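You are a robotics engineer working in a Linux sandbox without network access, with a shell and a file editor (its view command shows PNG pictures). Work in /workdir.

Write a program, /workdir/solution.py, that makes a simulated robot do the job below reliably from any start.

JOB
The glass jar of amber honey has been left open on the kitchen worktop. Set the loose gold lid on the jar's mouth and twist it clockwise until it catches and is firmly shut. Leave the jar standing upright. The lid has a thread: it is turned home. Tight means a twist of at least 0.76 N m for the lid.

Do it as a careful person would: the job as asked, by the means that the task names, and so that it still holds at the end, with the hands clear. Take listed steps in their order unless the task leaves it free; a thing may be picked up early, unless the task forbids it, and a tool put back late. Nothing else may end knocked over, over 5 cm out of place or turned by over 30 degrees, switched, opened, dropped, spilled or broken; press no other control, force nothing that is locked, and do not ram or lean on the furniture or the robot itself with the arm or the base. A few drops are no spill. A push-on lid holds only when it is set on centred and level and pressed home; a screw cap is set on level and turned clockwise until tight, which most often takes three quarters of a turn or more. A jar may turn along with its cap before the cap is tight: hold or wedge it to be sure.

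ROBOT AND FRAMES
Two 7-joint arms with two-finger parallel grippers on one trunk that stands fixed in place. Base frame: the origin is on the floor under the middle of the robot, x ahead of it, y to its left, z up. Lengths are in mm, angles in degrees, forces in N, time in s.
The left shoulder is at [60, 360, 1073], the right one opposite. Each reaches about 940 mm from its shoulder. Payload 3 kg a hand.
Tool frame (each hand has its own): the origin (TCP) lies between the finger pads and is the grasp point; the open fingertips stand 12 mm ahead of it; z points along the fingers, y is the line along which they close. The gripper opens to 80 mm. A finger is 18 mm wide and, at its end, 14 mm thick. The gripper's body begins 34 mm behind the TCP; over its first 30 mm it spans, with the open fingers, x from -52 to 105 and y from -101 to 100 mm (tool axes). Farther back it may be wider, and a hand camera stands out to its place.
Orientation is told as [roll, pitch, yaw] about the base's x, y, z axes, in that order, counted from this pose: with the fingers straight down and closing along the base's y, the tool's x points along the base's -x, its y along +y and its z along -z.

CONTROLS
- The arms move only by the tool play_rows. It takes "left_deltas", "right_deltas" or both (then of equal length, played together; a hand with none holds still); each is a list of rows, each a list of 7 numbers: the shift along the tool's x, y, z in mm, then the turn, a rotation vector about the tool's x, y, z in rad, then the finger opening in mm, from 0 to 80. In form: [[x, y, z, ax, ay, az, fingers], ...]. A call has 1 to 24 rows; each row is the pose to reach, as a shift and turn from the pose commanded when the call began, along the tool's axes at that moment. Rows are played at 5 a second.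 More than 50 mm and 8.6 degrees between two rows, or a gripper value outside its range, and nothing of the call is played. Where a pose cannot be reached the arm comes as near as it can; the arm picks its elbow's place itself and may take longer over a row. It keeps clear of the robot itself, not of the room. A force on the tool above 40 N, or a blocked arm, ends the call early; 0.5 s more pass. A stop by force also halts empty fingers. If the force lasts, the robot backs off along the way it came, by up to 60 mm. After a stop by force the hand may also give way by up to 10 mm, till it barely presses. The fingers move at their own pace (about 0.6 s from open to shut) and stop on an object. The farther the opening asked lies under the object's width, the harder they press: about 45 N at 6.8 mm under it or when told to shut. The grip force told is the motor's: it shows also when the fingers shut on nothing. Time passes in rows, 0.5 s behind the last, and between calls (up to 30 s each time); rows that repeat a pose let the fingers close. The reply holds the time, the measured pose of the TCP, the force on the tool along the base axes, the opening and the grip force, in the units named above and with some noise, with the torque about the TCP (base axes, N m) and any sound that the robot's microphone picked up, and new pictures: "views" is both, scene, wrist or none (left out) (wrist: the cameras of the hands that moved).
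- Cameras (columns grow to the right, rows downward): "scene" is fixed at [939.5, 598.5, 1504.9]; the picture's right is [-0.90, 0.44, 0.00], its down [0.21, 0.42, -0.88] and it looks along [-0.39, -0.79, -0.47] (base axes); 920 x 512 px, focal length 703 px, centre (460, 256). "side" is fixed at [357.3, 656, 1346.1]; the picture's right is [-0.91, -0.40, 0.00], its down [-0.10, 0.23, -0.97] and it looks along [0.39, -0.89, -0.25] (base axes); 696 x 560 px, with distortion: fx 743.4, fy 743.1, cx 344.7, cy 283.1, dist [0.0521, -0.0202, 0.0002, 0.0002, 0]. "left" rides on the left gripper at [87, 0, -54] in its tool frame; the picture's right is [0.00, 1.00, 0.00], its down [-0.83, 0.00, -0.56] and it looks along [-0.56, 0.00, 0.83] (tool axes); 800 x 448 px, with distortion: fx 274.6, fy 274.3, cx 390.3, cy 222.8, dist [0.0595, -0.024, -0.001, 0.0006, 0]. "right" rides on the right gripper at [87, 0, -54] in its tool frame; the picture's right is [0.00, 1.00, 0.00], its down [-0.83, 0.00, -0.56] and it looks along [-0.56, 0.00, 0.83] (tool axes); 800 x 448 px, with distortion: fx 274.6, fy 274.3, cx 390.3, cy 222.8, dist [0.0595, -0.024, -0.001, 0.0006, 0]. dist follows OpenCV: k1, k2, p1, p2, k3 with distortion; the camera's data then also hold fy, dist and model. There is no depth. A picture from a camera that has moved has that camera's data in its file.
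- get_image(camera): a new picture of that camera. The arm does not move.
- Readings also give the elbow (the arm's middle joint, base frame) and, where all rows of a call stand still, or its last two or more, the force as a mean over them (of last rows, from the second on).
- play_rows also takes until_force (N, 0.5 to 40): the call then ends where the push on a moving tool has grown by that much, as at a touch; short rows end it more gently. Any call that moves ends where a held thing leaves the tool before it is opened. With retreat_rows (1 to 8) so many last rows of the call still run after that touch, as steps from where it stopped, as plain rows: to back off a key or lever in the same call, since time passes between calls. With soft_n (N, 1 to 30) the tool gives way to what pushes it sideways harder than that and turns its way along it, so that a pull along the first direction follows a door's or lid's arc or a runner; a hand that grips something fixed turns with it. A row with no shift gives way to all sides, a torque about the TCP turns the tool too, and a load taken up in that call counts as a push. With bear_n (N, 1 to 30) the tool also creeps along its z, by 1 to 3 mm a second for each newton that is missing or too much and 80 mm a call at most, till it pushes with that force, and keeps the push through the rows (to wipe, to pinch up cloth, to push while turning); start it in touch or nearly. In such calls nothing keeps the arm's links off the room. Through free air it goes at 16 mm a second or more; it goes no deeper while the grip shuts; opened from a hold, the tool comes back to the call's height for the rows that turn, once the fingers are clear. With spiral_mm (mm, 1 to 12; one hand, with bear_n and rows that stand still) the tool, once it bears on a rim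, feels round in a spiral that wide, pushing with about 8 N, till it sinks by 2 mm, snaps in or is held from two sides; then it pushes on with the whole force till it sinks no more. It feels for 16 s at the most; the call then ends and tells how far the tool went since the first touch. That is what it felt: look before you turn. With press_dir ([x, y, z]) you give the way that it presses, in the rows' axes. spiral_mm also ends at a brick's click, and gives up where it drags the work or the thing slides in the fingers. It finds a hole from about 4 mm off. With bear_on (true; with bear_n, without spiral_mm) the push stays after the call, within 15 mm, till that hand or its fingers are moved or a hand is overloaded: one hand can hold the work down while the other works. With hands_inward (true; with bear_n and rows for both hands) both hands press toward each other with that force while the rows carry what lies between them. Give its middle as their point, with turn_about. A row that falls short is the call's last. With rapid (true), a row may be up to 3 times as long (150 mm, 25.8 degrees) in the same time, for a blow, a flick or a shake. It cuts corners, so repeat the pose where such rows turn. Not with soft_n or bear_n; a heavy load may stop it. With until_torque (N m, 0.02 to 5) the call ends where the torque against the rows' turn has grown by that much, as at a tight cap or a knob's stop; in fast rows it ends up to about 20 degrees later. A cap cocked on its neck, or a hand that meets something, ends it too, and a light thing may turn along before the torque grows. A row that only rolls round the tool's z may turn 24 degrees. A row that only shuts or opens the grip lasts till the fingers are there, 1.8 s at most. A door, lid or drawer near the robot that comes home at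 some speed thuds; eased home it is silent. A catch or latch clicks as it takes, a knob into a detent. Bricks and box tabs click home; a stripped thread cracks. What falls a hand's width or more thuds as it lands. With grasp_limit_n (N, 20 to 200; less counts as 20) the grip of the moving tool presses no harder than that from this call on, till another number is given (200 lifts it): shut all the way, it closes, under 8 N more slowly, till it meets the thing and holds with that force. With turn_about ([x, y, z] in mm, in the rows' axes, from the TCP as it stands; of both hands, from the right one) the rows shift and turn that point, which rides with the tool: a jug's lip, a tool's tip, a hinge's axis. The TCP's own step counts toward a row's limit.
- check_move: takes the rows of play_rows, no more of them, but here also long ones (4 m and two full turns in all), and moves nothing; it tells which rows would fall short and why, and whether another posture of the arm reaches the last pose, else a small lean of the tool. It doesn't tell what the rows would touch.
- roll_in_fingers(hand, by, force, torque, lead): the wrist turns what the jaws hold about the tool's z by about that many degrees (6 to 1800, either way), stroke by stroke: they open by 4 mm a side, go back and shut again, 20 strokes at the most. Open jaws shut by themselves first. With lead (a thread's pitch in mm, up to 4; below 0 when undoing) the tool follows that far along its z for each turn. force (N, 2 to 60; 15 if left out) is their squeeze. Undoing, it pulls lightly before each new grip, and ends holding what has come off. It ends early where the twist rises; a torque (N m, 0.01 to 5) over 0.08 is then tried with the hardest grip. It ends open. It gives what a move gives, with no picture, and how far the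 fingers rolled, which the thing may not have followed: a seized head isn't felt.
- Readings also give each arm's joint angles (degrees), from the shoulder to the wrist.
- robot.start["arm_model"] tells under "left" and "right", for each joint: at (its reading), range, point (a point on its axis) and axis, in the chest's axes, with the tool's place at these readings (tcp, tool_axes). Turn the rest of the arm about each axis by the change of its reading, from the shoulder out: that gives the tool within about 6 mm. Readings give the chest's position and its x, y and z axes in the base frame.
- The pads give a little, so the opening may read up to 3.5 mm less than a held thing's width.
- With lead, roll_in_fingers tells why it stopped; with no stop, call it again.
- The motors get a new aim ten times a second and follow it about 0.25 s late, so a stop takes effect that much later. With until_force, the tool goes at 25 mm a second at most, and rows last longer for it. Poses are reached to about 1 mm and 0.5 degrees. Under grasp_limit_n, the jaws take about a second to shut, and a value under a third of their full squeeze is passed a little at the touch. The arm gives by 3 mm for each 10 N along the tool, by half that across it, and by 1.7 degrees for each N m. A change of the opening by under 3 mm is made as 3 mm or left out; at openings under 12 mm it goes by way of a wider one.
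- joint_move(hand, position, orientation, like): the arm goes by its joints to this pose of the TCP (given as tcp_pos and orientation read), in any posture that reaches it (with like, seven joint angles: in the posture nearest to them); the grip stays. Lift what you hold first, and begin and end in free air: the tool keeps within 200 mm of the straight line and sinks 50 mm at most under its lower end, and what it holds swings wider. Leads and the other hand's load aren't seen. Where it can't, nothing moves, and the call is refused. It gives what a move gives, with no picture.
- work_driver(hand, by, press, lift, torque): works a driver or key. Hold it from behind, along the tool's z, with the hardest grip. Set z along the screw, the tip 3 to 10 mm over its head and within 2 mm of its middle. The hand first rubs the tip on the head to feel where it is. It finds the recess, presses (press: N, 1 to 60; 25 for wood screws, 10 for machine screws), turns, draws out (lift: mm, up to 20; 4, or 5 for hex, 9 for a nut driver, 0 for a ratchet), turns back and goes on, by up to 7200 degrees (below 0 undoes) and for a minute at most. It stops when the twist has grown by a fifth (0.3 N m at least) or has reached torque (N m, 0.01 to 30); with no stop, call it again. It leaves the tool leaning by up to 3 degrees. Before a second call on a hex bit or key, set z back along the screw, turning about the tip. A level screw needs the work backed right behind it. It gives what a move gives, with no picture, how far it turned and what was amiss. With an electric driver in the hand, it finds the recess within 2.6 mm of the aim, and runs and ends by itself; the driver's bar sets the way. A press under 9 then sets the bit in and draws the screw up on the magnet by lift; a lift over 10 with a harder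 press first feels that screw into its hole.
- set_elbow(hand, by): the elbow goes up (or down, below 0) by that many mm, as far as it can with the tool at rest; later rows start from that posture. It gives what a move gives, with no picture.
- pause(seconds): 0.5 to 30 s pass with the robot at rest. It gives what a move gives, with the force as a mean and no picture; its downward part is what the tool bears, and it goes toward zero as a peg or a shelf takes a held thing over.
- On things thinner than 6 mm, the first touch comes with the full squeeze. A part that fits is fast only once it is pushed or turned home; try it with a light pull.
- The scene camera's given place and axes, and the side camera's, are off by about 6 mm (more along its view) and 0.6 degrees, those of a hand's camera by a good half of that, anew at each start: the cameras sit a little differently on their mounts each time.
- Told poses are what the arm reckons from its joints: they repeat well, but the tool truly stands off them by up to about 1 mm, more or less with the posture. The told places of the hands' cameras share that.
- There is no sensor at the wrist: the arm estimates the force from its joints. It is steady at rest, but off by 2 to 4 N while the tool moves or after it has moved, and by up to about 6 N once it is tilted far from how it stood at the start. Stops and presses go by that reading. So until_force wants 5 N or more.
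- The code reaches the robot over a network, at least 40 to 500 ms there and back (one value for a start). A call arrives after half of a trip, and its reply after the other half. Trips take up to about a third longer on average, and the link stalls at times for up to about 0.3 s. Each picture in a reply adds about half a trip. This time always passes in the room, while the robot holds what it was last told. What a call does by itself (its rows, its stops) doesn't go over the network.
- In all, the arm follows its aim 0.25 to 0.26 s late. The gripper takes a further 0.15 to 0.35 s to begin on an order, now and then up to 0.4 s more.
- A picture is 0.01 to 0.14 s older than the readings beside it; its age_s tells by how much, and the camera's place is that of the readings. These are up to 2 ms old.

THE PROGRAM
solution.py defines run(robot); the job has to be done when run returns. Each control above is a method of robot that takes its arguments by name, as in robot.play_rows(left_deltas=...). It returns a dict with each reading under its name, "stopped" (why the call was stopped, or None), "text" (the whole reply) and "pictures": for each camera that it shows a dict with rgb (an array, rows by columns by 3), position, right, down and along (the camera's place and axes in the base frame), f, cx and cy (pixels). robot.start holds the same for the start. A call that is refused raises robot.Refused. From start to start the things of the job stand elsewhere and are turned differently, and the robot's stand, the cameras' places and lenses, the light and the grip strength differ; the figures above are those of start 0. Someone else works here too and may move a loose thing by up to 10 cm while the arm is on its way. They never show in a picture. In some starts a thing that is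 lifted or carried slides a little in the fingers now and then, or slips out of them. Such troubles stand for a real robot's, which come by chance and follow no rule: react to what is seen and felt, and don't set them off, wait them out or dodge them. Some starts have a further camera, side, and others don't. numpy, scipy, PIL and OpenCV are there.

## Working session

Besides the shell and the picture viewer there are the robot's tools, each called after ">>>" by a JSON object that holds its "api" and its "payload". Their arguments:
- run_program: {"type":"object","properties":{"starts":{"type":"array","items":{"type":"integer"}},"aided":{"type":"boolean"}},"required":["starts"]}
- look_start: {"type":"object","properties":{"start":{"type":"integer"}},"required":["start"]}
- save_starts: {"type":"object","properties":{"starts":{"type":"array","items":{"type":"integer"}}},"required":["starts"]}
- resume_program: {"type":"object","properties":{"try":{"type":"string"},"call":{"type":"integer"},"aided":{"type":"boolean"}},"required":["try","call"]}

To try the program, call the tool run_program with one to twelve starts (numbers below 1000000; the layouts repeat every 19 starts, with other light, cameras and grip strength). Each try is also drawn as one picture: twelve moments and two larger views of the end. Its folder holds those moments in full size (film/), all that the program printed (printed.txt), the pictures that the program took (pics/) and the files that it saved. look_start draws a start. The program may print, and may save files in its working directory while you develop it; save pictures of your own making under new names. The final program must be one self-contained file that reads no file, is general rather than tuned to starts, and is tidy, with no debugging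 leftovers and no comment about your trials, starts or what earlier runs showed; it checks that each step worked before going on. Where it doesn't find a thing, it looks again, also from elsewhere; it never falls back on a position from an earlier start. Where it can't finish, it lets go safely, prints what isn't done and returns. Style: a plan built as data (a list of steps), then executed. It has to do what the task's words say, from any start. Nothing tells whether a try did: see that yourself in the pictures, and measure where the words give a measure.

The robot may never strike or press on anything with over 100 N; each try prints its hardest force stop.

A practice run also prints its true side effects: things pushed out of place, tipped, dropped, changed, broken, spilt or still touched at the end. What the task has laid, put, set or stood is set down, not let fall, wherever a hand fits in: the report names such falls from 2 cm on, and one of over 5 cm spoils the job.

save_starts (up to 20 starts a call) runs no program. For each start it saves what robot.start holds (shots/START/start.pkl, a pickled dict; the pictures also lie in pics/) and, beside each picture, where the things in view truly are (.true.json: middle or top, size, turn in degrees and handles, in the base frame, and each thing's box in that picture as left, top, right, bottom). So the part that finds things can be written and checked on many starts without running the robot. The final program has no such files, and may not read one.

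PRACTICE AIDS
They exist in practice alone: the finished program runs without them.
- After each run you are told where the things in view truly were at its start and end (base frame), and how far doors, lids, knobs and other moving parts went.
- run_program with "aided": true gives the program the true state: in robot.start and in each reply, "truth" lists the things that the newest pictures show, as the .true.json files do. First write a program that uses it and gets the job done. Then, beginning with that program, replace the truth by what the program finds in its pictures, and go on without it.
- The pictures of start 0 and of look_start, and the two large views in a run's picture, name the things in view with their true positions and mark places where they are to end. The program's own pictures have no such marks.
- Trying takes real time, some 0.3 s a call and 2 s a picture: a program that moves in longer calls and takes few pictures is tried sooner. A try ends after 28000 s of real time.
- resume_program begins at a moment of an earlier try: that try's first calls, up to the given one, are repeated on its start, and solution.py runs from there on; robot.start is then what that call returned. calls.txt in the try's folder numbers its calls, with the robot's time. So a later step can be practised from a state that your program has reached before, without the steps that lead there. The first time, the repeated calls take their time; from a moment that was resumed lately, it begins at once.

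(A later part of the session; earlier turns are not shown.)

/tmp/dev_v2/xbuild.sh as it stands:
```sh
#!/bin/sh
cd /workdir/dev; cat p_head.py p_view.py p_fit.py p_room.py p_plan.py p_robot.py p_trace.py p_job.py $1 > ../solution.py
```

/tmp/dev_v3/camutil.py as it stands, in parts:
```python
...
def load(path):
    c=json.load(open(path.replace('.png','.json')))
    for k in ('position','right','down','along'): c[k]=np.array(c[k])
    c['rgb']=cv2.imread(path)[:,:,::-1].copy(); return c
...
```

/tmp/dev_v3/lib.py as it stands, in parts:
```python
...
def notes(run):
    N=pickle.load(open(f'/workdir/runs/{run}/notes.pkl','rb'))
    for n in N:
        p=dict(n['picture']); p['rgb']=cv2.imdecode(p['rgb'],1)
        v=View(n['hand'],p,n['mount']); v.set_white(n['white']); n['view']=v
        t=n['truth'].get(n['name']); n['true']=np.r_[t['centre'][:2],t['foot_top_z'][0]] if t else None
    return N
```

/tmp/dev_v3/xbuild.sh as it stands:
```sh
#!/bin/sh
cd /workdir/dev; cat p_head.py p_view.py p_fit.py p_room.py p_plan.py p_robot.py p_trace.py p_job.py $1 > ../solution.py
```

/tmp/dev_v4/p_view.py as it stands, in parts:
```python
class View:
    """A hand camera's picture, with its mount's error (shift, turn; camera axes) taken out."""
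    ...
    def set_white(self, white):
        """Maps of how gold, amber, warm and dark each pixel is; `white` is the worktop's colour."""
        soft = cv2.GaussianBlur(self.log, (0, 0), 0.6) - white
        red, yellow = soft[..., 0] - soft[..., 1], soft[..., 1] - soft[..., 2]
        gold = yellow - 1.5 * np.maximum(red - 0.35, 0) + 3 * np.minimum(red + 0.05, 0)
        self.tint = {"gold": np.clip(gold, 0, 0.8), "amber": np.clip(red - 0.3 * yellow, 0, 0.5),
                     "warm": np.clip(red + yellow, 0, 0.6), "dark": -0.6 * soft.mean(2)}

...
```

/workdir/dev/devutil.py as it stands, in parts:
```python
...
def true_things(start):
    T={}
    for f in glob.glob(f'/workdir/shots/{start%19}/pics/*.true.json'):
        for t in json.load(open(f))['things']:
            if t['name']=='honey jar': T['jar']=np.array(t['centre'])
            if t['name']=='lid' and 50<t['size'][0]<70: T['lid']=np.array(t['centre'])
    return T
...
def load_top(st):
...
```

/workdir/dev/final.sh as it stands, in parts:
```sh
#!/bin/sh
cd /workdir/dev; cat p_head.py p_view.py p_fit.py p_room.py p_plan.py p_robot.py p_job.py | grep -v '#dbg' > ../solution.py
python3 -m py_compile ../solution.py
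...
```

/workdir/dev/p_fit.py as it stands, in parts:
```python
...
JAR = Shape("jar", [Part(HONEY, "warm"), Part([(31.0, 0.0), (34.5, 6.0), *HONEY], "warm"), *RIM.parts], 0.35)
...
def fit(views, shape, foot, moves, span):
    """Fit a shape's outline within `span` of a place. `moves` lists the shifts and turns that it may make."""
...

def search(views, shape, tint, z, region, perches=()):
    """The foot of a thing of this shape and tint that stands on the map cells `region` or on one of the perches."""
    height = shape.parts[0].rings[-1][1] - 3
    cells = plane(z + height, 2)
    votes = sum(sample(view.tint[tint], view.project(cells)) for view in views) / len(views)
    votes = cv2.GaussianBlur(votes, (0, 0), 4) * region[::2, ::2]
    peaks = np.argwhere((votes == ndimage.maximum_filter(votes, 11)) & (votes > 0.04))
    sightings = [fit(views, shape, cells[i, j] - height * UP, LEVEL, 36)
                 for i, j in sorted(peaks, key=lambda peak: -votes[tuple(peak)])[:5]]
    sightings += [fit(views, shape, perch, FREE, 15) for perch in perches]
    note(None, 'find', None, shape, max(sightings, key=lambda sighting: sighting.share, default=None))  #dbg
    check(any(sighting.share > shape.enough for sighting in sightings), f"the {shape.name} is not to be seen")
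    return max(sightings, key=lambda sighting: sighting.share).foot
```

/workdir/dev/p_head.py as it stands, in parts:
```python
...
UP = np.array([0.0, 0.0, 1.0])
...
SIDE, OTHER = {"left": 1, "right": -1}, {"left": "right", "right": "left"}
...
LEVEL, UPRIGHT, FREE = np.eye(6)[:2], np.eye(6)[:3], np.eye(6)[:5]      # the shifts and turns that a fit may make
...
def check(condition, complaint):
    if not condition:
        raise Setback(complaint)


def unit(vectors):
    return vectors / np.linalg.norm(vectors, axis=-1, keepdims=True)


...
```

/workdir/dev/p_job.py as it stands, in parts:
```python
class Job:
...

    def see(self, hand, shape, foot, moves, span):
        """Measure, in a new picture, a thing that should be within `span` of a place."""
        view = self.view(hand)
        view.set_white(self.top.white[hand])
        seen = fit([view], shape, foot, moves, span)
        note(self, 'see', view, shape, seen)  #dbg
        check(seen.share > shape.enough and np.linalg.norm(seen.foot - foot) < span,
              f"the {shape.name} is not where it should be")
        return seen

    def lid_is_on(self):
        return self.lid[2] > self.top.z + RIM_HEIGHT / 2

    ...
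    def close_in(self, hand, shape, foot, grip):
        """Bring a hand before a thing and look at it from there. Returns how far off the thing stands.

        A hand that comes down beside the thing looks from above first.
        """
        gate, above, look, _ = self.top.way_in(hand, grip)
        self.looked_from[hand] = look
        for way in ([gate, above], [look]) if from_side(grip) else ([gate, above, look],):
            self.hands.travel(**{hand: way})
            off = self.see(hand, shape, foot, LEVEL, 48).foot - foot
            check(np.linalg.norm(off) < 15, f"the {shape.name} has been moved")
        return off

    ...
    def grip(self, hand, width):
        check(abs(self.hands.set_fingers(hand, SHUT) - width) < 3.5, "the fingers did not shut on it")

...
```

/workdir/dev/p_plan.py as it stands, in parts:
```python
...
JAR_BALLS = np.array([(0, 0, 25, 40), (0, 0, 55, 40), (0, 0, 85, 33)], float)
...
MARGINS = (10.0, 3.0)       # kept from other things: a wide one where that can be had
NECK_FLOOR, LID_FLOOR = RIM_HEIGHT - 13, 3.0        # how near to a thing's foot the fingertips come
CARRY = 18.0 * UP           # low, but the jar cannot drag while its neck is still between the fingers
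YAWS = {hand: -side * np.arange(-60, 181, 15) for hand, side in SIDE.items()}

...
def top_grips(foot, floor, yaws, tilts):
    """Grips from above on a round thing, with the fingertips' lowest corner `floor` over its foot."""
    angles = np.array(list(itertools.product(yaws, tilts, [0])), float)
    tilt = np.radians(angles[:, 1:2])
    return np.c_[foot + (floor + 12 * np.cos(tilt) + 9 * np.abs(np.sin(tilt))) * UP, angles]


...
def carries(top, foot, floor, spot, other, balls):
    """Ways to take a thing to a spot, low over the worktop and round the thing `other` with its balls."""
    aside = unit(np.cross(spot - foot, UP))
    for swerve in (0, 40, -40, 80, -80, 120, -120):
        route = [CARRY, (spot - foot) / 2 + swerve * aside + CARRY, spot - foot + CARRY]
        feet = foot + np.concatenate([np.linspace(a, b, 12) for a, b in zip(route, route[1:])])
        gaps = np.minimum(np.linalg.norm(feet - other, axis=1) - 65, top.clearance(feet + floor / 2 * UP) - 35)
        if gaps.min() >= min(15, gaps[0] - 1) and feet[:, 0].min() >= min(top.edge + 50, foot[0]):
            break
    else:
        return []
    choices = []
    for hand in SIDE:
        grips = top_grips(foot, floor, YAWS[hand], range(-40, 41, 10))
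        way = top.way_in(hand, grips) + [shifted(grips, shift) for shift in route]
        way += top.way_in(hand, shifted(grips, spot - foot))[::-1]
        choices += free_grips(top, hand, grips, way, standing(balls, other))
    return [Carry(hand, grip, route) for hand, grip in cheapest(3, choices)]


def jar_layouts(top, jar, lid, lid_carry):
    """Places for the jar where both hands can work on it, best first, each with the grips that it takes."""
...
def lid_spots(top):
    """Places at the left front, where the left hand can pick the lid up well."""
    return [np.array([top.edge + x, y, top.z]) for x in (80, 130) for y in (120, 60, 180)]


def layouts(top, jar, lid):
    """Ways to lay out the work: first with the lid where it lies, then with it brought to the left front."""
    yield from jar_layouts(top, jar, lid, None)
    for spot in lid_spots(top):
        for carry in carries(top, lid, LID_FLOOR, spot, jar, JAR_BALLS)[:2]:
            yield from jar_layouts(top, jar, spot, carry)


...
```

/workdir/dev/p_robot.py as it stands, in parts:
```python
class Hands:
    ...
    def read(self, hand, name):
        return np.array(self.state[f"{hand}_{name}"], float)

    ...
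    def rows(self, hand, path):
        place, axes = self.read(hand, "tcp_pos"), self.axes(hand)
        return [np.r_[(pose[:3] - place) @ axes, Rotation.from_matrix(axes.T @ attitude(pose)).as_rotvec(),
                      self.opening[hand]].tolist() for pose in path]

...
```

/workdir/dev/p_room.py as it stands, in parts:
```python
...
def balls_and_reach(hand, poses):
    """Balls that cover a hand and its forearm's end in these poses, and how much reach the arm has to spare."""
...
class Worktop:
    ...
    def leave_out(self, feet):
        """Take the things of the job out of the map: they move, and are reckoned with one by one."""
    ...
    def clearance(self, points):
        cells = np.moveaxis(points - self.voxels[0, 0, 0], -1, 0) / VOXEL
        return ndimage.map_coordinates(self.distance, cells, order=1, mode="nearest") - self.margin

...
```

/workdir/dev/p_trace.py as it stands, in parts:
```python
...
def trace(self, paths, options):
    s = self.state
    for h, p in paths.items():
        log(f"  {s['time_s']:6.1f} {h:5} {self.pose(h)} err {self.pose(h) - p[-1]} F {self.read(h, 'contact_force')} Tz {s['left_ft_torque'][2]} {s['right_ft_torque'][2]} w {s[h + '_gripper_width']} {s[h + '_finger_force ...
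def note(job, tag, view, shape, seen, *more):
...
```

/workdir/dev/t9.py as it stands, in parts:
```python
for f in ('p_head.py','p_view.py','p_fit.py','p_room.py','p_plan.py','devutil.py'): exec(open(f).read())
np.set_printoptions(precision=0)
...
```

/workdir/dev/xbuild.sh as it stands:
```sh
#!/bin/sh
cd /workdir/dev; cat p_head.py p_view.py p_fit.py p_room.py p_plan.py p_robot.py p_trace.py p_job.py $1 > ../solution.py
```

```bash
cd /workdir/dev; cat > t40.py <<'E'
import sys
src={f:open(f).read() for f in ('p_head.py','p_view.py','p_fit.py','p_room.py','p_plan.py','devutil.py')}
src['p_plan.py']=src['p_plan.py'].replace("range(-40, 41, 10)","range(-40, TOP+1, 10)")
for f in src: exec(src[f])
np.set_printoptions(precision=0)
rng=np.random.default_rng(int(sys.argv[1]))
for st in range(int(sys.argv[1]),19,2):
    V,W=load_top(st); T=true_things(st); z=W.z
    jar0=np.r_[T['jar'][:2],z]; lid0=np.r_[T['lid'][:2],z]; W.leave_out([jar0,lid0])
    n=0
    while n<5:
        a=rng.uniform(0,6.283); d=rng.uniform(40,100)*np.array([np.cos(a),np.sin(a),0])
        jar,lid=(jar0+d,lid0) if n%2==0 else (jar0,lid0+d)
        W.margin=0
        if np.linalg.norm(jar-lid)<80 or min(jar[0],lid[0])<W.edge+15 or W.clearance(jar[None]+40*UP)<42 or W.clearance(lid[None]+10*UP)<36: continue
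        n+=1; res=[]
        for TOP in (40,60):
            L=None
            for W.margin in MARGINS:
                L=next(layouts(W,jar,lid),None)
                if L: break
            res.append(None if L is None else (W.margin, L.lid_carry and (L.lid_carry.hand,L.lid_carry.grip[4]), L.jar_carry and (L.jar_carry.hand,L.jar_carry.grip[4])))
            if L: break
        print(st,'jar',jar[:2],'lid',lid[:2],res,flush=True)
E
(OMP_NUM_THREADS=1 timeout 550 python3 t40.py 0 > /tmp/t40_0.txt 2>&1 &) ; OMP_NUM_THREADS=1 timeout 550 python3 t40.py 1 > /tmp/t40_1.txt 2>&1; sleep 20; cat /tmp/t40_0.txt /tmp/t40_1.txt | sed 's/np.float64//g'
```

```text
0 jar [ 718. -117.] lid [822.  40.] [(10.0, None, ('right', (0.0)))]
0 jar [755. -74.] lid [862.  50.] [(10.0, None, ('right', (10.0)))]
0 jar [ 792. -161.] lid [822.  40.] [(10.0, None, ('right', (10.0)))]
0 jar [755. -74.] lid [729.  14.] [(10.0, None, ('right', (10.0)))]
0 jar [ 771. -111.] lid [822.  40.] [(10.0, None, ('right', (10.0)))]
2 jar [ 825. -164.] lid [730.  71.] [(10.0, None, ('right', (20.0)))]
2 jar [ 799. -131.] lid [724.  21.] [(10.0, None, ('right', (10.0)))]
2 jar [ 846. -186.] lid [730.  71.] [(10.0, None, ('right', (20.0)))]
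2 jar [ 799. -131.] lid [710. 133.] [(10.0, None, ('right', (10.0)))]
2 jar [ 846. -123.] lid [730.  71.] [(10.0, None, ('right', (20.0)))]
4 jar [768.   7.] lid [688.  40.] [(10.0, None, ('left', (20.0)))]
4 jar [806.  76.] lid [641.  -2.] [(10.0, None, ('right', (40.0)))]
4 jar [775.   3.] lid [688.  40.] [(10.0, None, ('left', (20.0)))]
4 jar [806.  76.] lid [664. -19.] [(10.0, None, ('right', (40.0)))]
4 jar [862.  51.] lid [688.  40.] [(10.0, None, ('left', (40.0)))]
6 jar [750. 114.] lid [730.  -2.] [(10.0, None, ('left', (10.0)))]
6 jar [823.  55.] lid [741.  75.] [(10.0, None, ('right', (40.0)))]
6 jar [836.   2.] lid [730.  -2.] [(10.0, None, ('left', (30.0)))]
6 jar [823.  55.] lid [761. -32.] [(10.0, None, ('right', (40.0)))]
6 jar [798.  97.] lid [730.  -2.] [(10.0, None, ('right', (40.0)))]
8 jar [707.  92.] lid [570.  40.] [(10.0, None, ('right', (20.0)))]
8 jar [791.  65.] lid [575.  83.] [(10.0, None, ('left', (20.0)))]
8 jar [748.  94.] lid [570.  40.] [(10.0, None, ('right', (30.0)))]
8 jar [791.  65.] lid [633.  80.] [(10.0, None, ('right', (30.0)))]
8 jar [767. 142.] lid [570.  40.] [(10.0, None, ('right', (40.0)))]
10 jar [726. -17.] lid [786.  40.] [(10.0, None, ('right', (10.0)))]
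10 jar [757. -52.] lid [695.  76.] [(10.0, None, ('right', (10.0)))]
10 jar [691. -52.] lid [786.  40.] [(10.0, None, ('right', (0.0)))]
10 jar [757. -52.] lid [850.  19.] [(10.0, None, ('right', (10.0)))]
10 jar [ 760. -122.] lid [786.  40.] [(10.0, None, ('right', (10.0)))]
12 jar [ 757. -102.] lid [849.  40.] [(10.0, None, ('right', (10.0)))]
12 jar [843. -86.] lid [777.  83.] [(10.0, None, ('right', (30.0)))]
12 jar [ 820. -179.] lid [849.  40.] [(10.0, None, ('right', (20.0)))]
12 jar [843. -86.] lid [912.  95.] [None, None]
12 jar [ 931. -129.] lid [849.  40.] [(10.0, None, ('right', (40.0)))]
14 jar [824. -64.] lid [571.  40.] [(3.0, None, ('right', (40.0)))]
14 jar [755.  -7.] lid [517.  47.] [(10.0, None, ('right', (20.0)))]
14 jar [786. -97.] lid [571.  40.] [(10.0, None, ('right', (30.0)))]
14 jar [755.  -7.] lid [564. 112.] [(10.0, None, ('left', (20.0)))]
14 jar [665.  27.] lid [571.  40.] [(10.0, None, ('right', (10.0)))]
1 jar [629. -66.] lid [730. 106.] [(10.0, None, None)]
1 jar [726. -59.] lid [705. 167.] [(10.0, None, None)]
1 jar [ 756. -116.] lid [730. 106.] [(10.0, None, ('right', (10.0)))]
1 jar [726. -59.] lid [690.  93.] [(10.0, None, None)]
1 jar [ 728. -131.] lid [730. 106.] [(10.0, None, ('right', (0.0)))]
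3 jar [803.  56.] lid [680. 140.] [(10.0, None, ('right', (30.0)))]
3 jar [803. 113.] lid [582. 149.] [(10.0, None, ('left', (30.0)))]
3 jar [756. 108.] lid [680. 140.] [(10.0, None, ('right', (30.0)))]
3 jar [803. 113.] lid [618.  79.] [(10.0, None, ('left', (20.0)))]
3 jar [731.  51.] lid [680. 140.] [(10.0, None, ('left', (10.0)))]
5 jar [670. -47.] lid [499.  40.] [(10.0, None, ('left', (10.0)))]
5 jar [600. -65.] lid [552. 111.] [(10.0, None, None)]
5 jar [ 564. -145.] lid [499.  40.] [(10.0, None, ('right', (0.0)))]
5 jar [600. -65.] lid [531. 122.] [(10.0, None, None)]
5 jar [616. -23.] lid [499.  40.] [(10.0, None, None)]
7 jar [ 761. -253.] lid [768.  40.] [(10.0, None, ('right', (10.0)))]
7 jar [ 705. -181.] lid [817.  -8.] [(10.0, None, ('right', (0.0)))]
7 jar [ 699. -141.] lid [768.  40.] [(10.0, None, ('right', (0.0)))]
7 jar [ 705. -181.] lid [717. -26.] [(10.0, None, ('right', (0.0)))]
7 jar [ 734. -230.] lid [768.  40.] [(10.0, None, ('right', (0.0)))]
9 jar [815.  -3.] lid [662.  40.] [(10.0, None, ('right', (30.0)))]
9 jar [798. -79.] lid [695. -52.] [(10.0, ('left', (10.0)), ('right', (20.0)))]
9 jar [838. -23.] lid [662.  40.] [(10.0, None, ('right', (30.0)))]
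9 jar [798. -79.] lid [714.  -0.] [(10.0, None, ('right', (20.0)))]
9 jar [ 763. -101.] lid [662.  40.] [(10.0, None, ('right', (10.0)))]
11 jar [ 791. -199.] lid [730. 125.] [(10.0, None, ('right', (10.0)))]
11 jar [ 835. -115.] lid [773.  43.] [(10.0, None, ('right', (20.0)))]
11 jar [ 806. -161.] lid [730. 125.] [(10.0, None, ('right', (20.0)))]
11 jar [ 835. -115.] lid [736.  73.] [(10.0, None, ('right', (20.0)))]
11 jar [ 856. -153.] lid [730. 125.] [(10.0, None, ('right', (30.0)))]
13 jar [ 771. -207.] lid [680.  90.] [(10.0, None, ('right', (20.0)))]
13 jar [ 748. -163.] lid [638. 132.] [(10.0, None, ('right', (20.0)))]
13 jar [ 730. -210.] lid [680.  90.] [(10.0, None, ('right', (10.0)))]
13 jar [ 748. -163.] lid [648. 114.] [(10.0, None, ('right', (20.0)))]
13 jar [743. -98.] lid [680.  90.] [(10.0, None, ('right', (10.0)))]
15 jar [942. -71.] lid [730.  86.] [None, (10.0, None, ('right', (60.0)))]
15 jar [ 881. -119.] lid [669. 143.] [(10.0, None, ('right', (40.0)))]
15 jar [ 844. -173.] lid [730.  86.] [(10.0, None, ('right', (20.0)))]
15 jar [ 881. -119.] lid [782.  28.] [(10.0, None, ('right', (40.0)))]
15 jar [ 903. -175.] lid [730.  86.] [(10.0, None, ('right', (30.0)))]
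17 jar [ 751. -169.] lid [861.  40.] [(10.0, None, ('right', (0.0)))]
17 jar [ 801. -155.] lid [916.  39.] [None, None]
17 jar [ 799. -111.] lid [861.  40.] [(10.0, None, ('right', (20.0)))]
17 jar [ 801. -155.] lid [857. 126.] [(10.0, None, ('right', (10.0)))]
17 jar [ 786. -200.] lid [861.  40.] [(10.0, None, ('right', (10.0)))]
```

```bash
cd /workdir/runs; grep -H "moved\|not where" */printed.txt | cut -c1-150; ls 024_start200; cat 024_start200/printed.txt | tail -5; head -c 1500 024_start200/calls.txt
```

```text
021_start10/printed.txt:Could not bring the jar within reach of both hands: the jar is not where it should be.
021_start10/printed.txt:Could not bring the lid over the jar: the lid has been moved.
022_start10/printed.txt:Could not bring the jar within reach of both hands: the jar is not where it should be.
022_start10/printed.txt:Could not bring the lid over the jar: the lid has been moved.
023_start10/printed.txt:Could not bring the jar within reach of both hands: the jar is not where it should be.
023_start10/printed.txt:Could not bring the lid over the jar: the lid has been moved.
025_start5/printed.txt:Could not hold the jar: the jar has been moved.
025_start5/printed.txt:Could not hold the jar: the jar has been moved.
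026_start12/printed.txt:Could not hold the jar: the lid is not where it should be.
026_start12/printed.txt:Could not hold the jar: the lid is not where it should be.
026_start12/printed.txt:Could not hold the jar: the lid is not where it should be.
026_start12/printed.txt:Could not hold the jar: the lid is not where it should be.
026_start12/printed.txt:Could not hold the jar: the lid is not where it should be.
026_start12/printed.txt:Could not hold the jar: the lid is not where it should be.
028_start315/printed.txt:0 LOST stopped in row 11  [-36. -42. 109.] lid moved [-56. -13.] tilt 180; 
028_start338/printed.txt:0 LOST stopped in row 11  [-44. -51. 108.] lid moved [-119.  -30.] tilt 180; 
029_start315/printed.txt:Could not take the hands clear: row 7 steps farther than a row can; nothing moved.
029_start315/printed.txt:Could not take the hands clear: row 7 steps farther than a row can; nothing moved.
029_start315/printed.txt:Could not take the hands clear: row 7 steps farther than a row can; nothing moved.
029_start315/printed.txt:Could not take the hands clear: row 7 steps farther than a row can; nothing moved.
029_start315/printed.txt:Could not take the hands clear: row 7 steps farther than a row can; nothing moved.
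029_start315/printed.txt:Could not take the hands clear: row 7 steps farther than a row can; nothing moved.
032_start10/printed.txt:Could not see that the lid lies right side up on the worktop: the lid is not where it should be.
032_start10/printed.txt:Could not see that the lid lies right side up on the worktop: the lid is not where it should be.
032_start10/printed.txt:Could not see that the lid lies right side up on the worktop: the lid is not where it should be.
032_start10/printed.txt:Could not see that the lid lies right side up on the worktop: the lid is not where it should be.
032_start10/printed.txt:Could not see that the lid lies right side up on the worktop: the lid is not where it should be.
032_start10/printed.txt:Could not see that the lid lies right side up on the worktop: the lid is not where it should be.
033_start5/printed.txt:Could not take the hands clear: row 1 steps farther than a row can; nothing moved.
033_start5/printed.txt:Could not take the hands clear: row 1 steps farther than a row can; nothing moved.
033_start5/printed.txt:Could not take the hands clear: row 1 steps farther than a row can; nothing moved.
033_start5/printed.txt:Could not take the hands clear: row 1 steps farther than a row can; nothing moved.
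033_start5/printed.txt:Could not take the hands clear: row 1 steps farther than a row can; nothing moved.
033_start5/printed.txt:Could not take the hands clear: row 1 steps farther than a row can; nothing moved.
034_start16/printed.txt:Could not bring the jar within reach of both hands: the jar is not where it should be.
calls.txt
film
film.png
notes.pkl
pics
printed.txt
solution.py
trace.txt
The jar stands upright, and its lid is shut with a twist of 1.00 N m.
1 0.1 s get_image
2 0.4 s get_image
3 1.9 s play_rows
4 2.0 s get_image
5 2.3 s get_image
6 7.8 s play_rows
7 8.0 s get_image
8 8.2 s get_image
9 12.5 s play_rows
10 12.6 s get_image
11 12.9 s get_image
12 18.6 s play_rows
13 20.1 s play_rows
14 20.2 s get_image
15 20.4 s get_image
16 34.3 s check_move
17 34.4 s check_move
18 34.6 s check_move
19 37.4 s play_rows
20 37.5 s get_image
21 42.3 s play_rows
22 44.3 s play_rows
23 48.1 s play_rows
24 50.3 s play_rows
25 51.6 s play_rows
26 54.8 s play_rows
27 60.3 s play_rows
28 61.7 s play_rows
29 61.9 s get_image
30 63.7 s play_rows
31 63.8 s get_image
32 67.8 s play_rows
33 67.9 s get_image
34 69.7 s play_rows
35 71.5 s play_rows
36 71.6 s get_image
37 75.2 s play_rows
38 75.3 s get_image
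39 80.1 s play_rows
40 81.8 s play_rows
41 86.2 s play_rows
42 86.3 s get_image
43 88.0 s play_rows
44 88.2 s get_image
45 89.4 s play_rows
46 89.5 s get_image
47 91.5 s play_rows
48 91.6 s get_image
49 93.0 s play_rows
50 94.3 s play_rows
51 94.5 s get_image
52 96.2 s play_rows
53 97.9 s play_rows
54 102.2 s play_rows
55 103.9 s play_rows
56 106.8 s play_rows
57 108.3 s play_rows
58 112.6 s play_rows
59 114.3 s play_rows
60 117.1 s play_rows
61 118.6 s play_rows
62 122.9 s play_rows
63 124.7 s play_rows
64 127.5 s play_rows
65 129.0 s play_rows
66 132.2 s play_rows
67 133.5 s play_rows
68 135.8 s play_rows
69 137.9 s pause
70 139.6 s play_rows
71 141.0 s play_rows
72 142.5 s play_rows
73 143.9 s play_rows
74 145.4 s play_rows
75 146.8 s play_r
```

```bash
cd /workdir/dev; cat > t41.py <<'E'
src={f:open(f).read() for f in ('p_head.py','p_view.py','p_fit.py','p_room.py','p_plan.py','devutil.py')}
for f in src: exec(src[f])
np.set_printoptions(precision=0)
for st,lidxy in ((12,(912,95)),(17,(916,39)),(17,(900,39)),(17,(885,39)),(0,(900,40)),(0,(920,40))):
    V,W=load_top(st); T=true_things(st); z=W.z
    jar0=np.r_[T['jar'][:2],z]; lid0=np.r_[T['lid'][:2],z]; W.leave_out([jar0,lid0]); W.margin=3
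    lid=np.r_[lidxy,z]
    print(st,lid,'clear',W.clearance(lid[None]+10*UP))
    for hand in SIDE:
        for tilt in (20,30,35,40,45):
            g=top_grips(lid,LID_FLOOR,YAWS[hand],[tilt]); b,reach=balls_and_reach(hand,g)
            free=(W.clearance(b[...,:3])-b[...,3]).min(-1); low=(b[...,2]-b[...,3]).min(-1)-z
            k=np.argmax(np.minimum(free,reach))
            print('   ',hand,tilt,'yaw',g[k,3],'reach',reach[k].round(),'free',free[k].round(),'low',low[k].round(1),'maxreach',reach.max().round())
E
python3 t41.py
```

```text
12 [912.  95. 910.] clear [81.]
    left 20 yaw 0.0 reach -25.0 free -23.0 low 3.5 maxreach -22.0
    left 30 yaw 15.0 reach -9.0 free -5.0 low 4.2 maxreach 4.0
    left 35 yaw 15.0 reach 0.0 free -4.0 low -2.3 maxreach 15.0
    left 40 yaw 15.0 reach 9.0 free -2.0 low -12.2 maxreach 24.0
    left 45 yaw 15.0 reach 16.0 free -0.0 low -22.2 maxreach 31.0
    right 20 yaw 30.0 reach -96.0 free 6.0 low 3.5 maxreach -96.0
    right 30 yaw 30.0 reach -69.0 free 13.0 low 4.2 maxreach -69.0
    right 35 yaw 30.0 reach -59.0 free 16.0 low -2.3 maxreach -59.0
    right 40 yaw 30.0 reach -50.0 free 19.0 low -12.2 maxreach -50.0
    right 45 yaw 30.0 reach -43.0 free 22.0 low -22.2 maxreach -43.0
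17 [916.  39. 911.] clear [69.]
    left 20 yaw -15.0 reach -44.0 free 19.0 low 3.5 maxreach -44.0
    left 30 yaw -15.0 reach -18.0 free 17.0 low 4.2 maxreach -18.0
    left 35 yaw -15.0 reach -7.0 free 17.0 low -2.3 maxreach -7.0
    left 40 yaw -15.0 reach 2.0 free 18.0 low -12.2 maxreach 2.0
    left 45 yaw -15.0 reach 8.0 free 20.0 low -22.2 maxreach 8.0
    right 20 yaw 30.0 reach -74.0 free 20.0 low 3.5 maxreach -74.0
    right 30 yaw 30.0 reach -48.0 free 29.0 low 4.2 maxreach -48.0
    right 35 yaw 30.0 reach -37.0 free 29.0 low -2.3 maxreach -37.0
    right 40 yaw 30.0 reach -28.0 free 28.0 low -12.2 maxreach -28.0
    right 45 yaw 30.0 reach -22.0 free 28.0 low -22.2 maxreach -22.0
17 [900.  39. 911.] clear [83.]
    left 20 yaw -15.0 reach -29.0 free 21.0 low 3.5 maxreach -29.0
    left 30 yaw -15.0 reach -3.0 free 21.0 low 4.2 maxreach -3.0
    left 35 yaw -15.0 reach 8.0 free 22.0 low -2.3 maxreach 8.0
    left 40 yaw -15.0 reach 17.0 free 23.0 low -12.2 maxreach 17.0
    left 45 yaw -15.0 reach 23.0 free 24.0 low -22.2 maxreach 23.0
    right 20 yaw 30.0 reach -60.0 free 36.0 low 3.5 maxreach -60.0
    right 30 yaw 30.0 reach -34.0 free 44.0 low 4.2 maxreach -34.0
    right 35 yaw 30.0 reach -23.0 free 43.0 low -2.3 maxreach -23.0
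    right 40 yaw 30.0 reach -14.0 free 43.0 low -12.2 maxreach -14.0
    right 45 yaw 30.0 reach -7.0 free 43.0 low -22.2 maxreach -7.0
17 [885.  39. 911.] clear [97.]
    left 20 yaw -15.0 reach -15.0 free 23.0 low 3.5 maxreach -15.0
    left 30 yaw -15.0 reach 11.0 free 25.0 low 4.2 maxreach 11.0
    left 35 yaw -15.0 reach 22.0 free 25.0 low -2.3 maxreach 22.0
    left 40 yaw -15.0 reach 30.0 free 26.0 low -12.2 maxreach 30.0
    left 45 yaw 0.0 reach 32.0 free 43.0 low -22.2 maxreach 37.0
    right 20 yaw 30.0 reach -46.0 free 51.0 low 3.5 maxreach -46.0
    right 30 yaw 30.0 reach -20.0 free 58.0 low 4.2 maxreach -20.0
    right 35 yaw 30.0 reach -9.0 free 58.0 low -2.3 maxreach -9.0
    right 40 yaw 30.0 reach -0.0 free 58.0 low -12.2 maxreach -0.0
    right 45 yaw 30.0 reach 6.0 free 58.0 low -22.2 maxreach 6.0
0 [900.  40. 911.] clear [75.]
    left 20 yaw -15.0 reach -29.0 free 22.0 low 3.5 maxreach -29.0
    left 30 yaw -15.0 reach -3.0 free 20.0 low 4.2 maxreach -3.0
    left 35 yaw -15.0 reach 8.0 free 21.0 low -2.3 maxreach 8.0
    left 40 yaw -15.0 reach 17.0 free 21.0 low -12.2 maxreach 17.0
    left 45 yaw -15.0 reach 24.0 free 21.0 low -22.2 maxreach 24.0
    right 20 yaw 30.0 reach -60.0 free 36.0 low 3.5 maxreach -60.0
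    right 30 yaw 30.0 reach -34.0 free 43.0 low 4.2 maxreach -34.0
    right 35 yaw 30.0 reach -23.0 free 43.0 low -2.3 maxreach -23.0
    right 40 yaw 30.0 reach -14.0 free 43.0 low -12.2 maxreach -14.0
    right 45 yaw 30.0 reach -8.0 free 43.0 low -22.2 maxreach -8.0
0 [920.  40. 911.] clear [57.]
    left 20 yaw -15.0 reach -48.0 free 15.0 low 3.5 maxreach -48.0
    left 30 yaw -15.0 reach -21.0 free 18.0 low 4.2 maxreach -21.0
    left 35 yaw -15.0 reach -11.0 free 17.0 low -2.3 maxreach -11.0
    left 40 yaw -15.0 reach -2.0 free 16.0 low -12.2 maxreach -2.0
    left 45 yaw -15.0 reach 5.0 free 16.0 low -22.2 maxreach 5.0
    right 20 yaw 30.0 reach -78.0 free 16.0 low 3.5 maxreach -78.0
    right 30 yaw 30.0 reach -52.0 free 25.0 low 4.2 maxreach -52.0
    right 35 yaw 30.0 reach -41.0 free 25.0 low -2.3 maxreach -41.0
    right 40 yaw 30.0 reach -33.0 free 25.0 low -12.2 maxreach -33.0
    right 45 yaw 30.0 reach -26.0 free 24.0 low -22.2 maxreach -26.0
```

```bash
cd /workdir/dev; cat > t42.py <<'E'
import glob,re,json,numpy as np,os
def true_things(start):
    T={}
    for f in glob.glob(f'/workdir/shots/{start%19}/pics/*.true.json'):
        for t in json.load(open(f))['things']:
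            if t['name']=='honey jar': T['jar']=np.array(t['centre'])
            if t['name']=='lid' and 50<t['size'][0]<70: T['lid']=np.array(t['centre'])
    return T
TT={k:true_things(k) for k in range(19)}
n=0
for d in sorted(glob.glob('/workdir/runs/0*')):
    if not os.path.exists(d+'/trace.txt'): continue
    st=int(re.search(r'start(\d+)',d)[1]) if re.search(r'start(\d+)',d) else None
    if st is None: continue
    T=open(d+'/trace.txt').read(); out=[]
    for name in ('jar','lid'):
        m=re.search(r'SEE find '+name+r' \[([^\]]*)\]',T)
        if m:
            e=np.array(m[1].split(),float)[:2]-TT[st%19][name][:2]; n+=1
            if np.linalg.norm(e)>6: out.append((name,e.round()))
    if out: print(os.path.basename(d),out)
print(n)
E
python3 t42.py; ls /workdir/runs | cut -c1-3 | uniq -c | tr '\n' ' '
```

```text
029_start315 [('lid', array([-56., -14.]))]
188
      1 002       1 003       1 004       1 005       1 006       3 007      10 008       9 009       1 010       4 011       8 012       1 013       1 014       1 015       1 016       1 017       4 018       6 019      12 020       7 021       1 022       1 023      12 024       3 025       5 026       4 027      12 028       1 029       4 030       4 031       9 032       6 033       6 034 
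```

```bash
cd /workdir/dev; cat t32.py | head -40; cat > t43.py <<'E'
for f in ('p_head.py','p_view.py','p_fit.py','devutil.py'): exec(open(f).read())
rng=np.random.default_rng(0); rows=[]
for d in sorted(glob.glob('/workdir/runs/03[0-4]*')+glob.glob('/workdir/runs/020*')):
    if not os.path.exists(d+'/notes.pkl'): continue
    for n in pickle.load(open(d+'/notes.pkl','rb')):
        if n['tag']!='see' or n['shape']!='jar' or 'jar' not in n['truth']: continue
        p=dict(n['picture']); p['rgb']=cv2.imdecode(p['rgb'],1); v=View(n['hand'],p,n['mount']); v.set_white(n['white'])
        t=np.r_[n['truth']['jar']['centre'][:2],n['z']]; f0=t+np.r_[rng.normal(0,1.5,2),0]
        a,b=fit([v],JAR,f0,LEVEL,48),fit([v],JAR,f0,LEVEL,12)
        dip=np.degrees(np.arcsin(-unit(t+50*UP-v.place)[2]))
        rows.append((os.path.basename(d),round(dip),np.linalg.norm(a.foot-t).round(1),round(a.share,2),np.linalg.norm(b.foot-t).round(1),round(b.share,2)))
for r in rows:
    if max(r[2],r[4])>3 or min(r[3],r[5])<0.45: print(*r)
print(len(rows))
E
python3 t43.py
```

```text
exec(open('lib.py').read())
ims=[]
for run in ('034_start16','034_start14'):
  for n in notes(run):
    if n['shape']=='jar' and n['tag']=='see':
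        v=n['view']; print(run,n['sure'],share_seen([v],JAR,n['true'],np.eye(3)),[round(float(np.mean(contrast(v,p,*outline(v,p,n['true']),max(p.blur,1.6*v.pixel_size(n['true'])))>0.15)),2) for p in JAR.parts])
        ims.append(draw(v,JAR,n['true']))
cv2.imwrite('a.png',tile(ims,4))
020_start103 49 22.8 0.39 1.7 0.51
020_start108 39 3.9 0.56 3.8 0.53
020_start109 39 6.6 0.41 3.6 0.47
020_start110 41 4.3 0.51 2.4 0.55
020_start111 41 3.3 0.57 2.6 0.62
030_start1 62 1.1 0.4 1.1 0.4
030_start14 30 4.1 0.52 4.6 0.53
032_start0 40 3.5 0.7 3.3 0.71
033_start9 40 1.9 0.63 3.3 0.71
034_start14 39 0.2 0.39 1.1 0.41
034_start16 23 4.3 0.5 4.2 0.5
034_start16 41 2.0 0.38 1.8 0.48
115
```

```bash
cd /workdir/dev; python3 - <<'E'
s=open('p_plan.py').read()
s=s.replace("range(-40, 41, 10)","range(-50, 61, 10)").replace("np.arange(-60, 181, 15)","np.arange(-60, 196, 15)")
open('p_plan.py','w').write(s)
s=open('p_job.py').read()
old=s[s.index("    def see(self"):s.index("    def lid_is_on")]
new='''    def see(self, hand, shape, foot, moves, *spans):
        """Measure a thing in a new picture: the best of the fits within each of the spans of its expected place."""
        view = self.view(hand)
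        view.set_white(self.top.white[hand])
        seen = clearest(fit([view], shape, foot, moves, span) for span in spans)
        note(self, 'see', view, shape, seen)  #dbg
        check(seen.share > shape.enough and np.linalg.norm(seen.foot - foot) < max(spans),
              f"the {shape.name} is not where it should be")
        return seen

'''
s=s.replace(old,new).replace("self.see(hand, shape, foot, LEVEL, 48)","self.see(hand, shape, foot, LEVEL, 12, 48)")
open('p_job.py','w').write(s)
s=open('p_fit.py').read()
s=s.replace('''def search(views''','''def clearest(sightings):
    return max(sightings, key=lambda sighting: sighting.share)


def search(views''').replace("return max(sightings, key=lambda sighting: sighting.share).foot","return clearest(sightings).foot")
open('p_fit.py','w').write(s)
E
python3 t9.py 2>&1 | cut -c1-220 > /tmp/t9_after.txt; diff <(cut -d']' -f1-7 /tmp/t9_before.txt) <(cut -d']' -f1-7 /tmp/t9_after.txt)
cat > t44.py <<'E'
src={f:open(f).read() for f in ('p_head.py','p_view.py','p_fit.py','p_room.py','p_plan.py','devutil.py')}
for f in src: exec(src[f])
np.set_printoptions(precision=0)
for st,lidxy in ((12,(912,95)),(17,(916,39)),(17,(900,39)),(17,(885,39)),(0,(900,40)),(0,(920,40))):
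    V,W=load_top(st); T=true_things(st); z=W.z
    jar=np.r_[T['jar'][:2],z]; lid0=np.r_[T['lid'][:2],z]; W.leave_out([jar,lid0])
    lid=np.r_[lidxy,z]
    for W.margin in MARGINS:
        L=next(layouts(W,jar,lid),None)
        if L: break
    print(st,lid,W.margin,L and (L.lid_carry and (L.lid_carry.hand,L.lid_carry.grip),L.pick))
E
python3 t44.py
```

```text
2c2
< 1 575.0 jar [726. -59.] lid [730. 106.] hold [726. -64. 960. -85. -82.   0.] pick [-15.  22.   0.] carry None [24. 45.  0.] 1.4
---
> 1 575.0 jar [726. -59.] lid [730. 106.] hold [726. -64. 960. -85. -82.   0.] pick [-15.  22.   0.] carry None [24. 45.  0.] 1.5
6c6
< 5 477.0 jar [600. -65.] lid [499.  40.] hold [ 599.  -70.  961. -105.  -82.    0.] pick [-75.  22.   0.] carry None [24. 12.  0.] 0.6
---
> 5 477.0 jar [600. -65.] lid [499.  40.] hold [ 599.  -70.  961. -105.  -82.    0.] pick [-75.  22.   0.] carry None [24. 12.  0.] 0.7
12 [912.  95. 910.] 3.0 (('left', array([ 912.,   95.,  927., -165.,  -50.,    0.])), array([705., 120., 927., -60.,  22.,   0.]))
17 [916.  39. 911.] 3.0 (('left', array([ 916.,   39.,  929., -180.,  -50.,    0.])), array([705., 120., 929., -75.,  22.,   0.]))
17 [900.  39. 911.] 10.0 (('left', array([ 900.,   39.,  929., -180.,  -50.,    0.])), array([705., 120., 929., -60.,  22.,   0.]))
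17 [885.  39. 911.] 10.0 (('left', array([ 885.,   39.,  929., -180.,  -50.,    0.])), array([705., 120., 929., -60.,  22.,   0.]))
0 [900.  40. 911.] 10.0 (('left', array([ 900.,   40.,  929., -180.,  -40.,    0.])), array([705., 120., 929., -60.,  22.,   0.]))
0 [920.  40. 911.] 3.0 (('left', array([ 920.,   40.,  929., -180.,  -50.,    0.])), array([705., 120., 929., -60.,  22.,   0.]))
```

```bash
cd /workdir/dev; cat > x_far.py <<'E'


_top_grips = top_grips
def layouts(top, jar, lid):
    global top_grips
    if lid[0] < 800:
        yield from jar_layouts(top, jar, lid, None)
    for spot in lid_spots(top):
        top_grips = lambda foot, floor, yaws, tilts: _top_grips(foot, floor, yaws, [-50])
        found = carries(top, lid, LID_FLOOR, spot, jar, JAR_BALLS)[:2]
        top_grips = _top_grips
        for carry in found:
            yield from jar_layouts(top, jar, spot, carry)
E
./xbuild.sh x_far.py
```

```text
(no output)
```

>>> {"api": "run_program", "payload": {"starts": [12,17], "aided": true}}

```text
start 12: the program ran to its end; ended at 245 s after 124 calls; force stops 0; side effects: none; picture: runs/035_start12/film.png
truly, at the start (base frame, mm): honey jar middle [843.0, -86.0, 958.0], turned 28.0 degrees; lid middle [888.0, 230.0, 1111.0], turned -100.0 degrees; shelf stable milk carton middle [888.0, 230.0, 1011.0], turned -100.0 degrees; lid middle [849.0, 40.0, 917.0], turned 90.0 degrees
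truly, at the end (base frame, mm): honey jar middle [725.0, -7.0, 958.0], turned 19.0 degrees; lid middle [888.0, 230.0, 1111.0], turned -100.0 degrees; lid middle [725.0, -7.0, 1003.0], turned 176.0 degrees; shelf stable milk carton middle [888.0, 230.0, 1011.0], turned -100.0 degrees
truly, parts that move: kettle lid turns from 0 (shut) to 82 (open) degrees: -0 at the start, -0 to -0 on the way, -0 at the end; kettle switch turns from 0 (shut) to 14 (open) degrees: 0 at the start, 0 to 0 on the way, 0 at the end
The jar stands upright, and its lid is shut with a twist of 1.26 N m.

start 17: the program ran to its end; ended at 287 s after 157 calls; force stops 0; side effects: none; picture: runs/035_start17/film.png
truly, at the start (base frame, mm): honey jar middle [801.0, -155.0, 958.0], turned -11.0 degrees; lid middle [888.0, 230.0, 1111.0], turned -100.0 degrees; shelf stable milk carton middle [888.0, 230.0, 1011.0], turned -100.0 degrees; lid middle [861.0, 40.0, 917.0], turned 90.0 degrees
truly, at the end (base frame, mm): honey jar middle [697.0, -70.0, 958.0], turned -13.0 degrees; lid middle [697.0, -70.0, 1003.0], turned -169.0 degrees; lid middle [888.0, 230.0, 1111.0], turned -100.0 degrees; shelf stable milk carton middle [888.0, 230.0, 1011.0], turned -100.0 degrees
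truly, parts that move: kettle lid turns from 0 (shut) to 82 (open) degrees: -0 at the start, -0 to -0 on the way, -0 at the end; kettle switch turns from 0 (shut) to 14 (open) degrees: 0 at the start, 0 to 0 on the way, 0 at the end
Could not hold the jar: the jar's mouth is not where it should be.
The jar stands upright, and its lid is shut with a twist of 1.21 N m.
```

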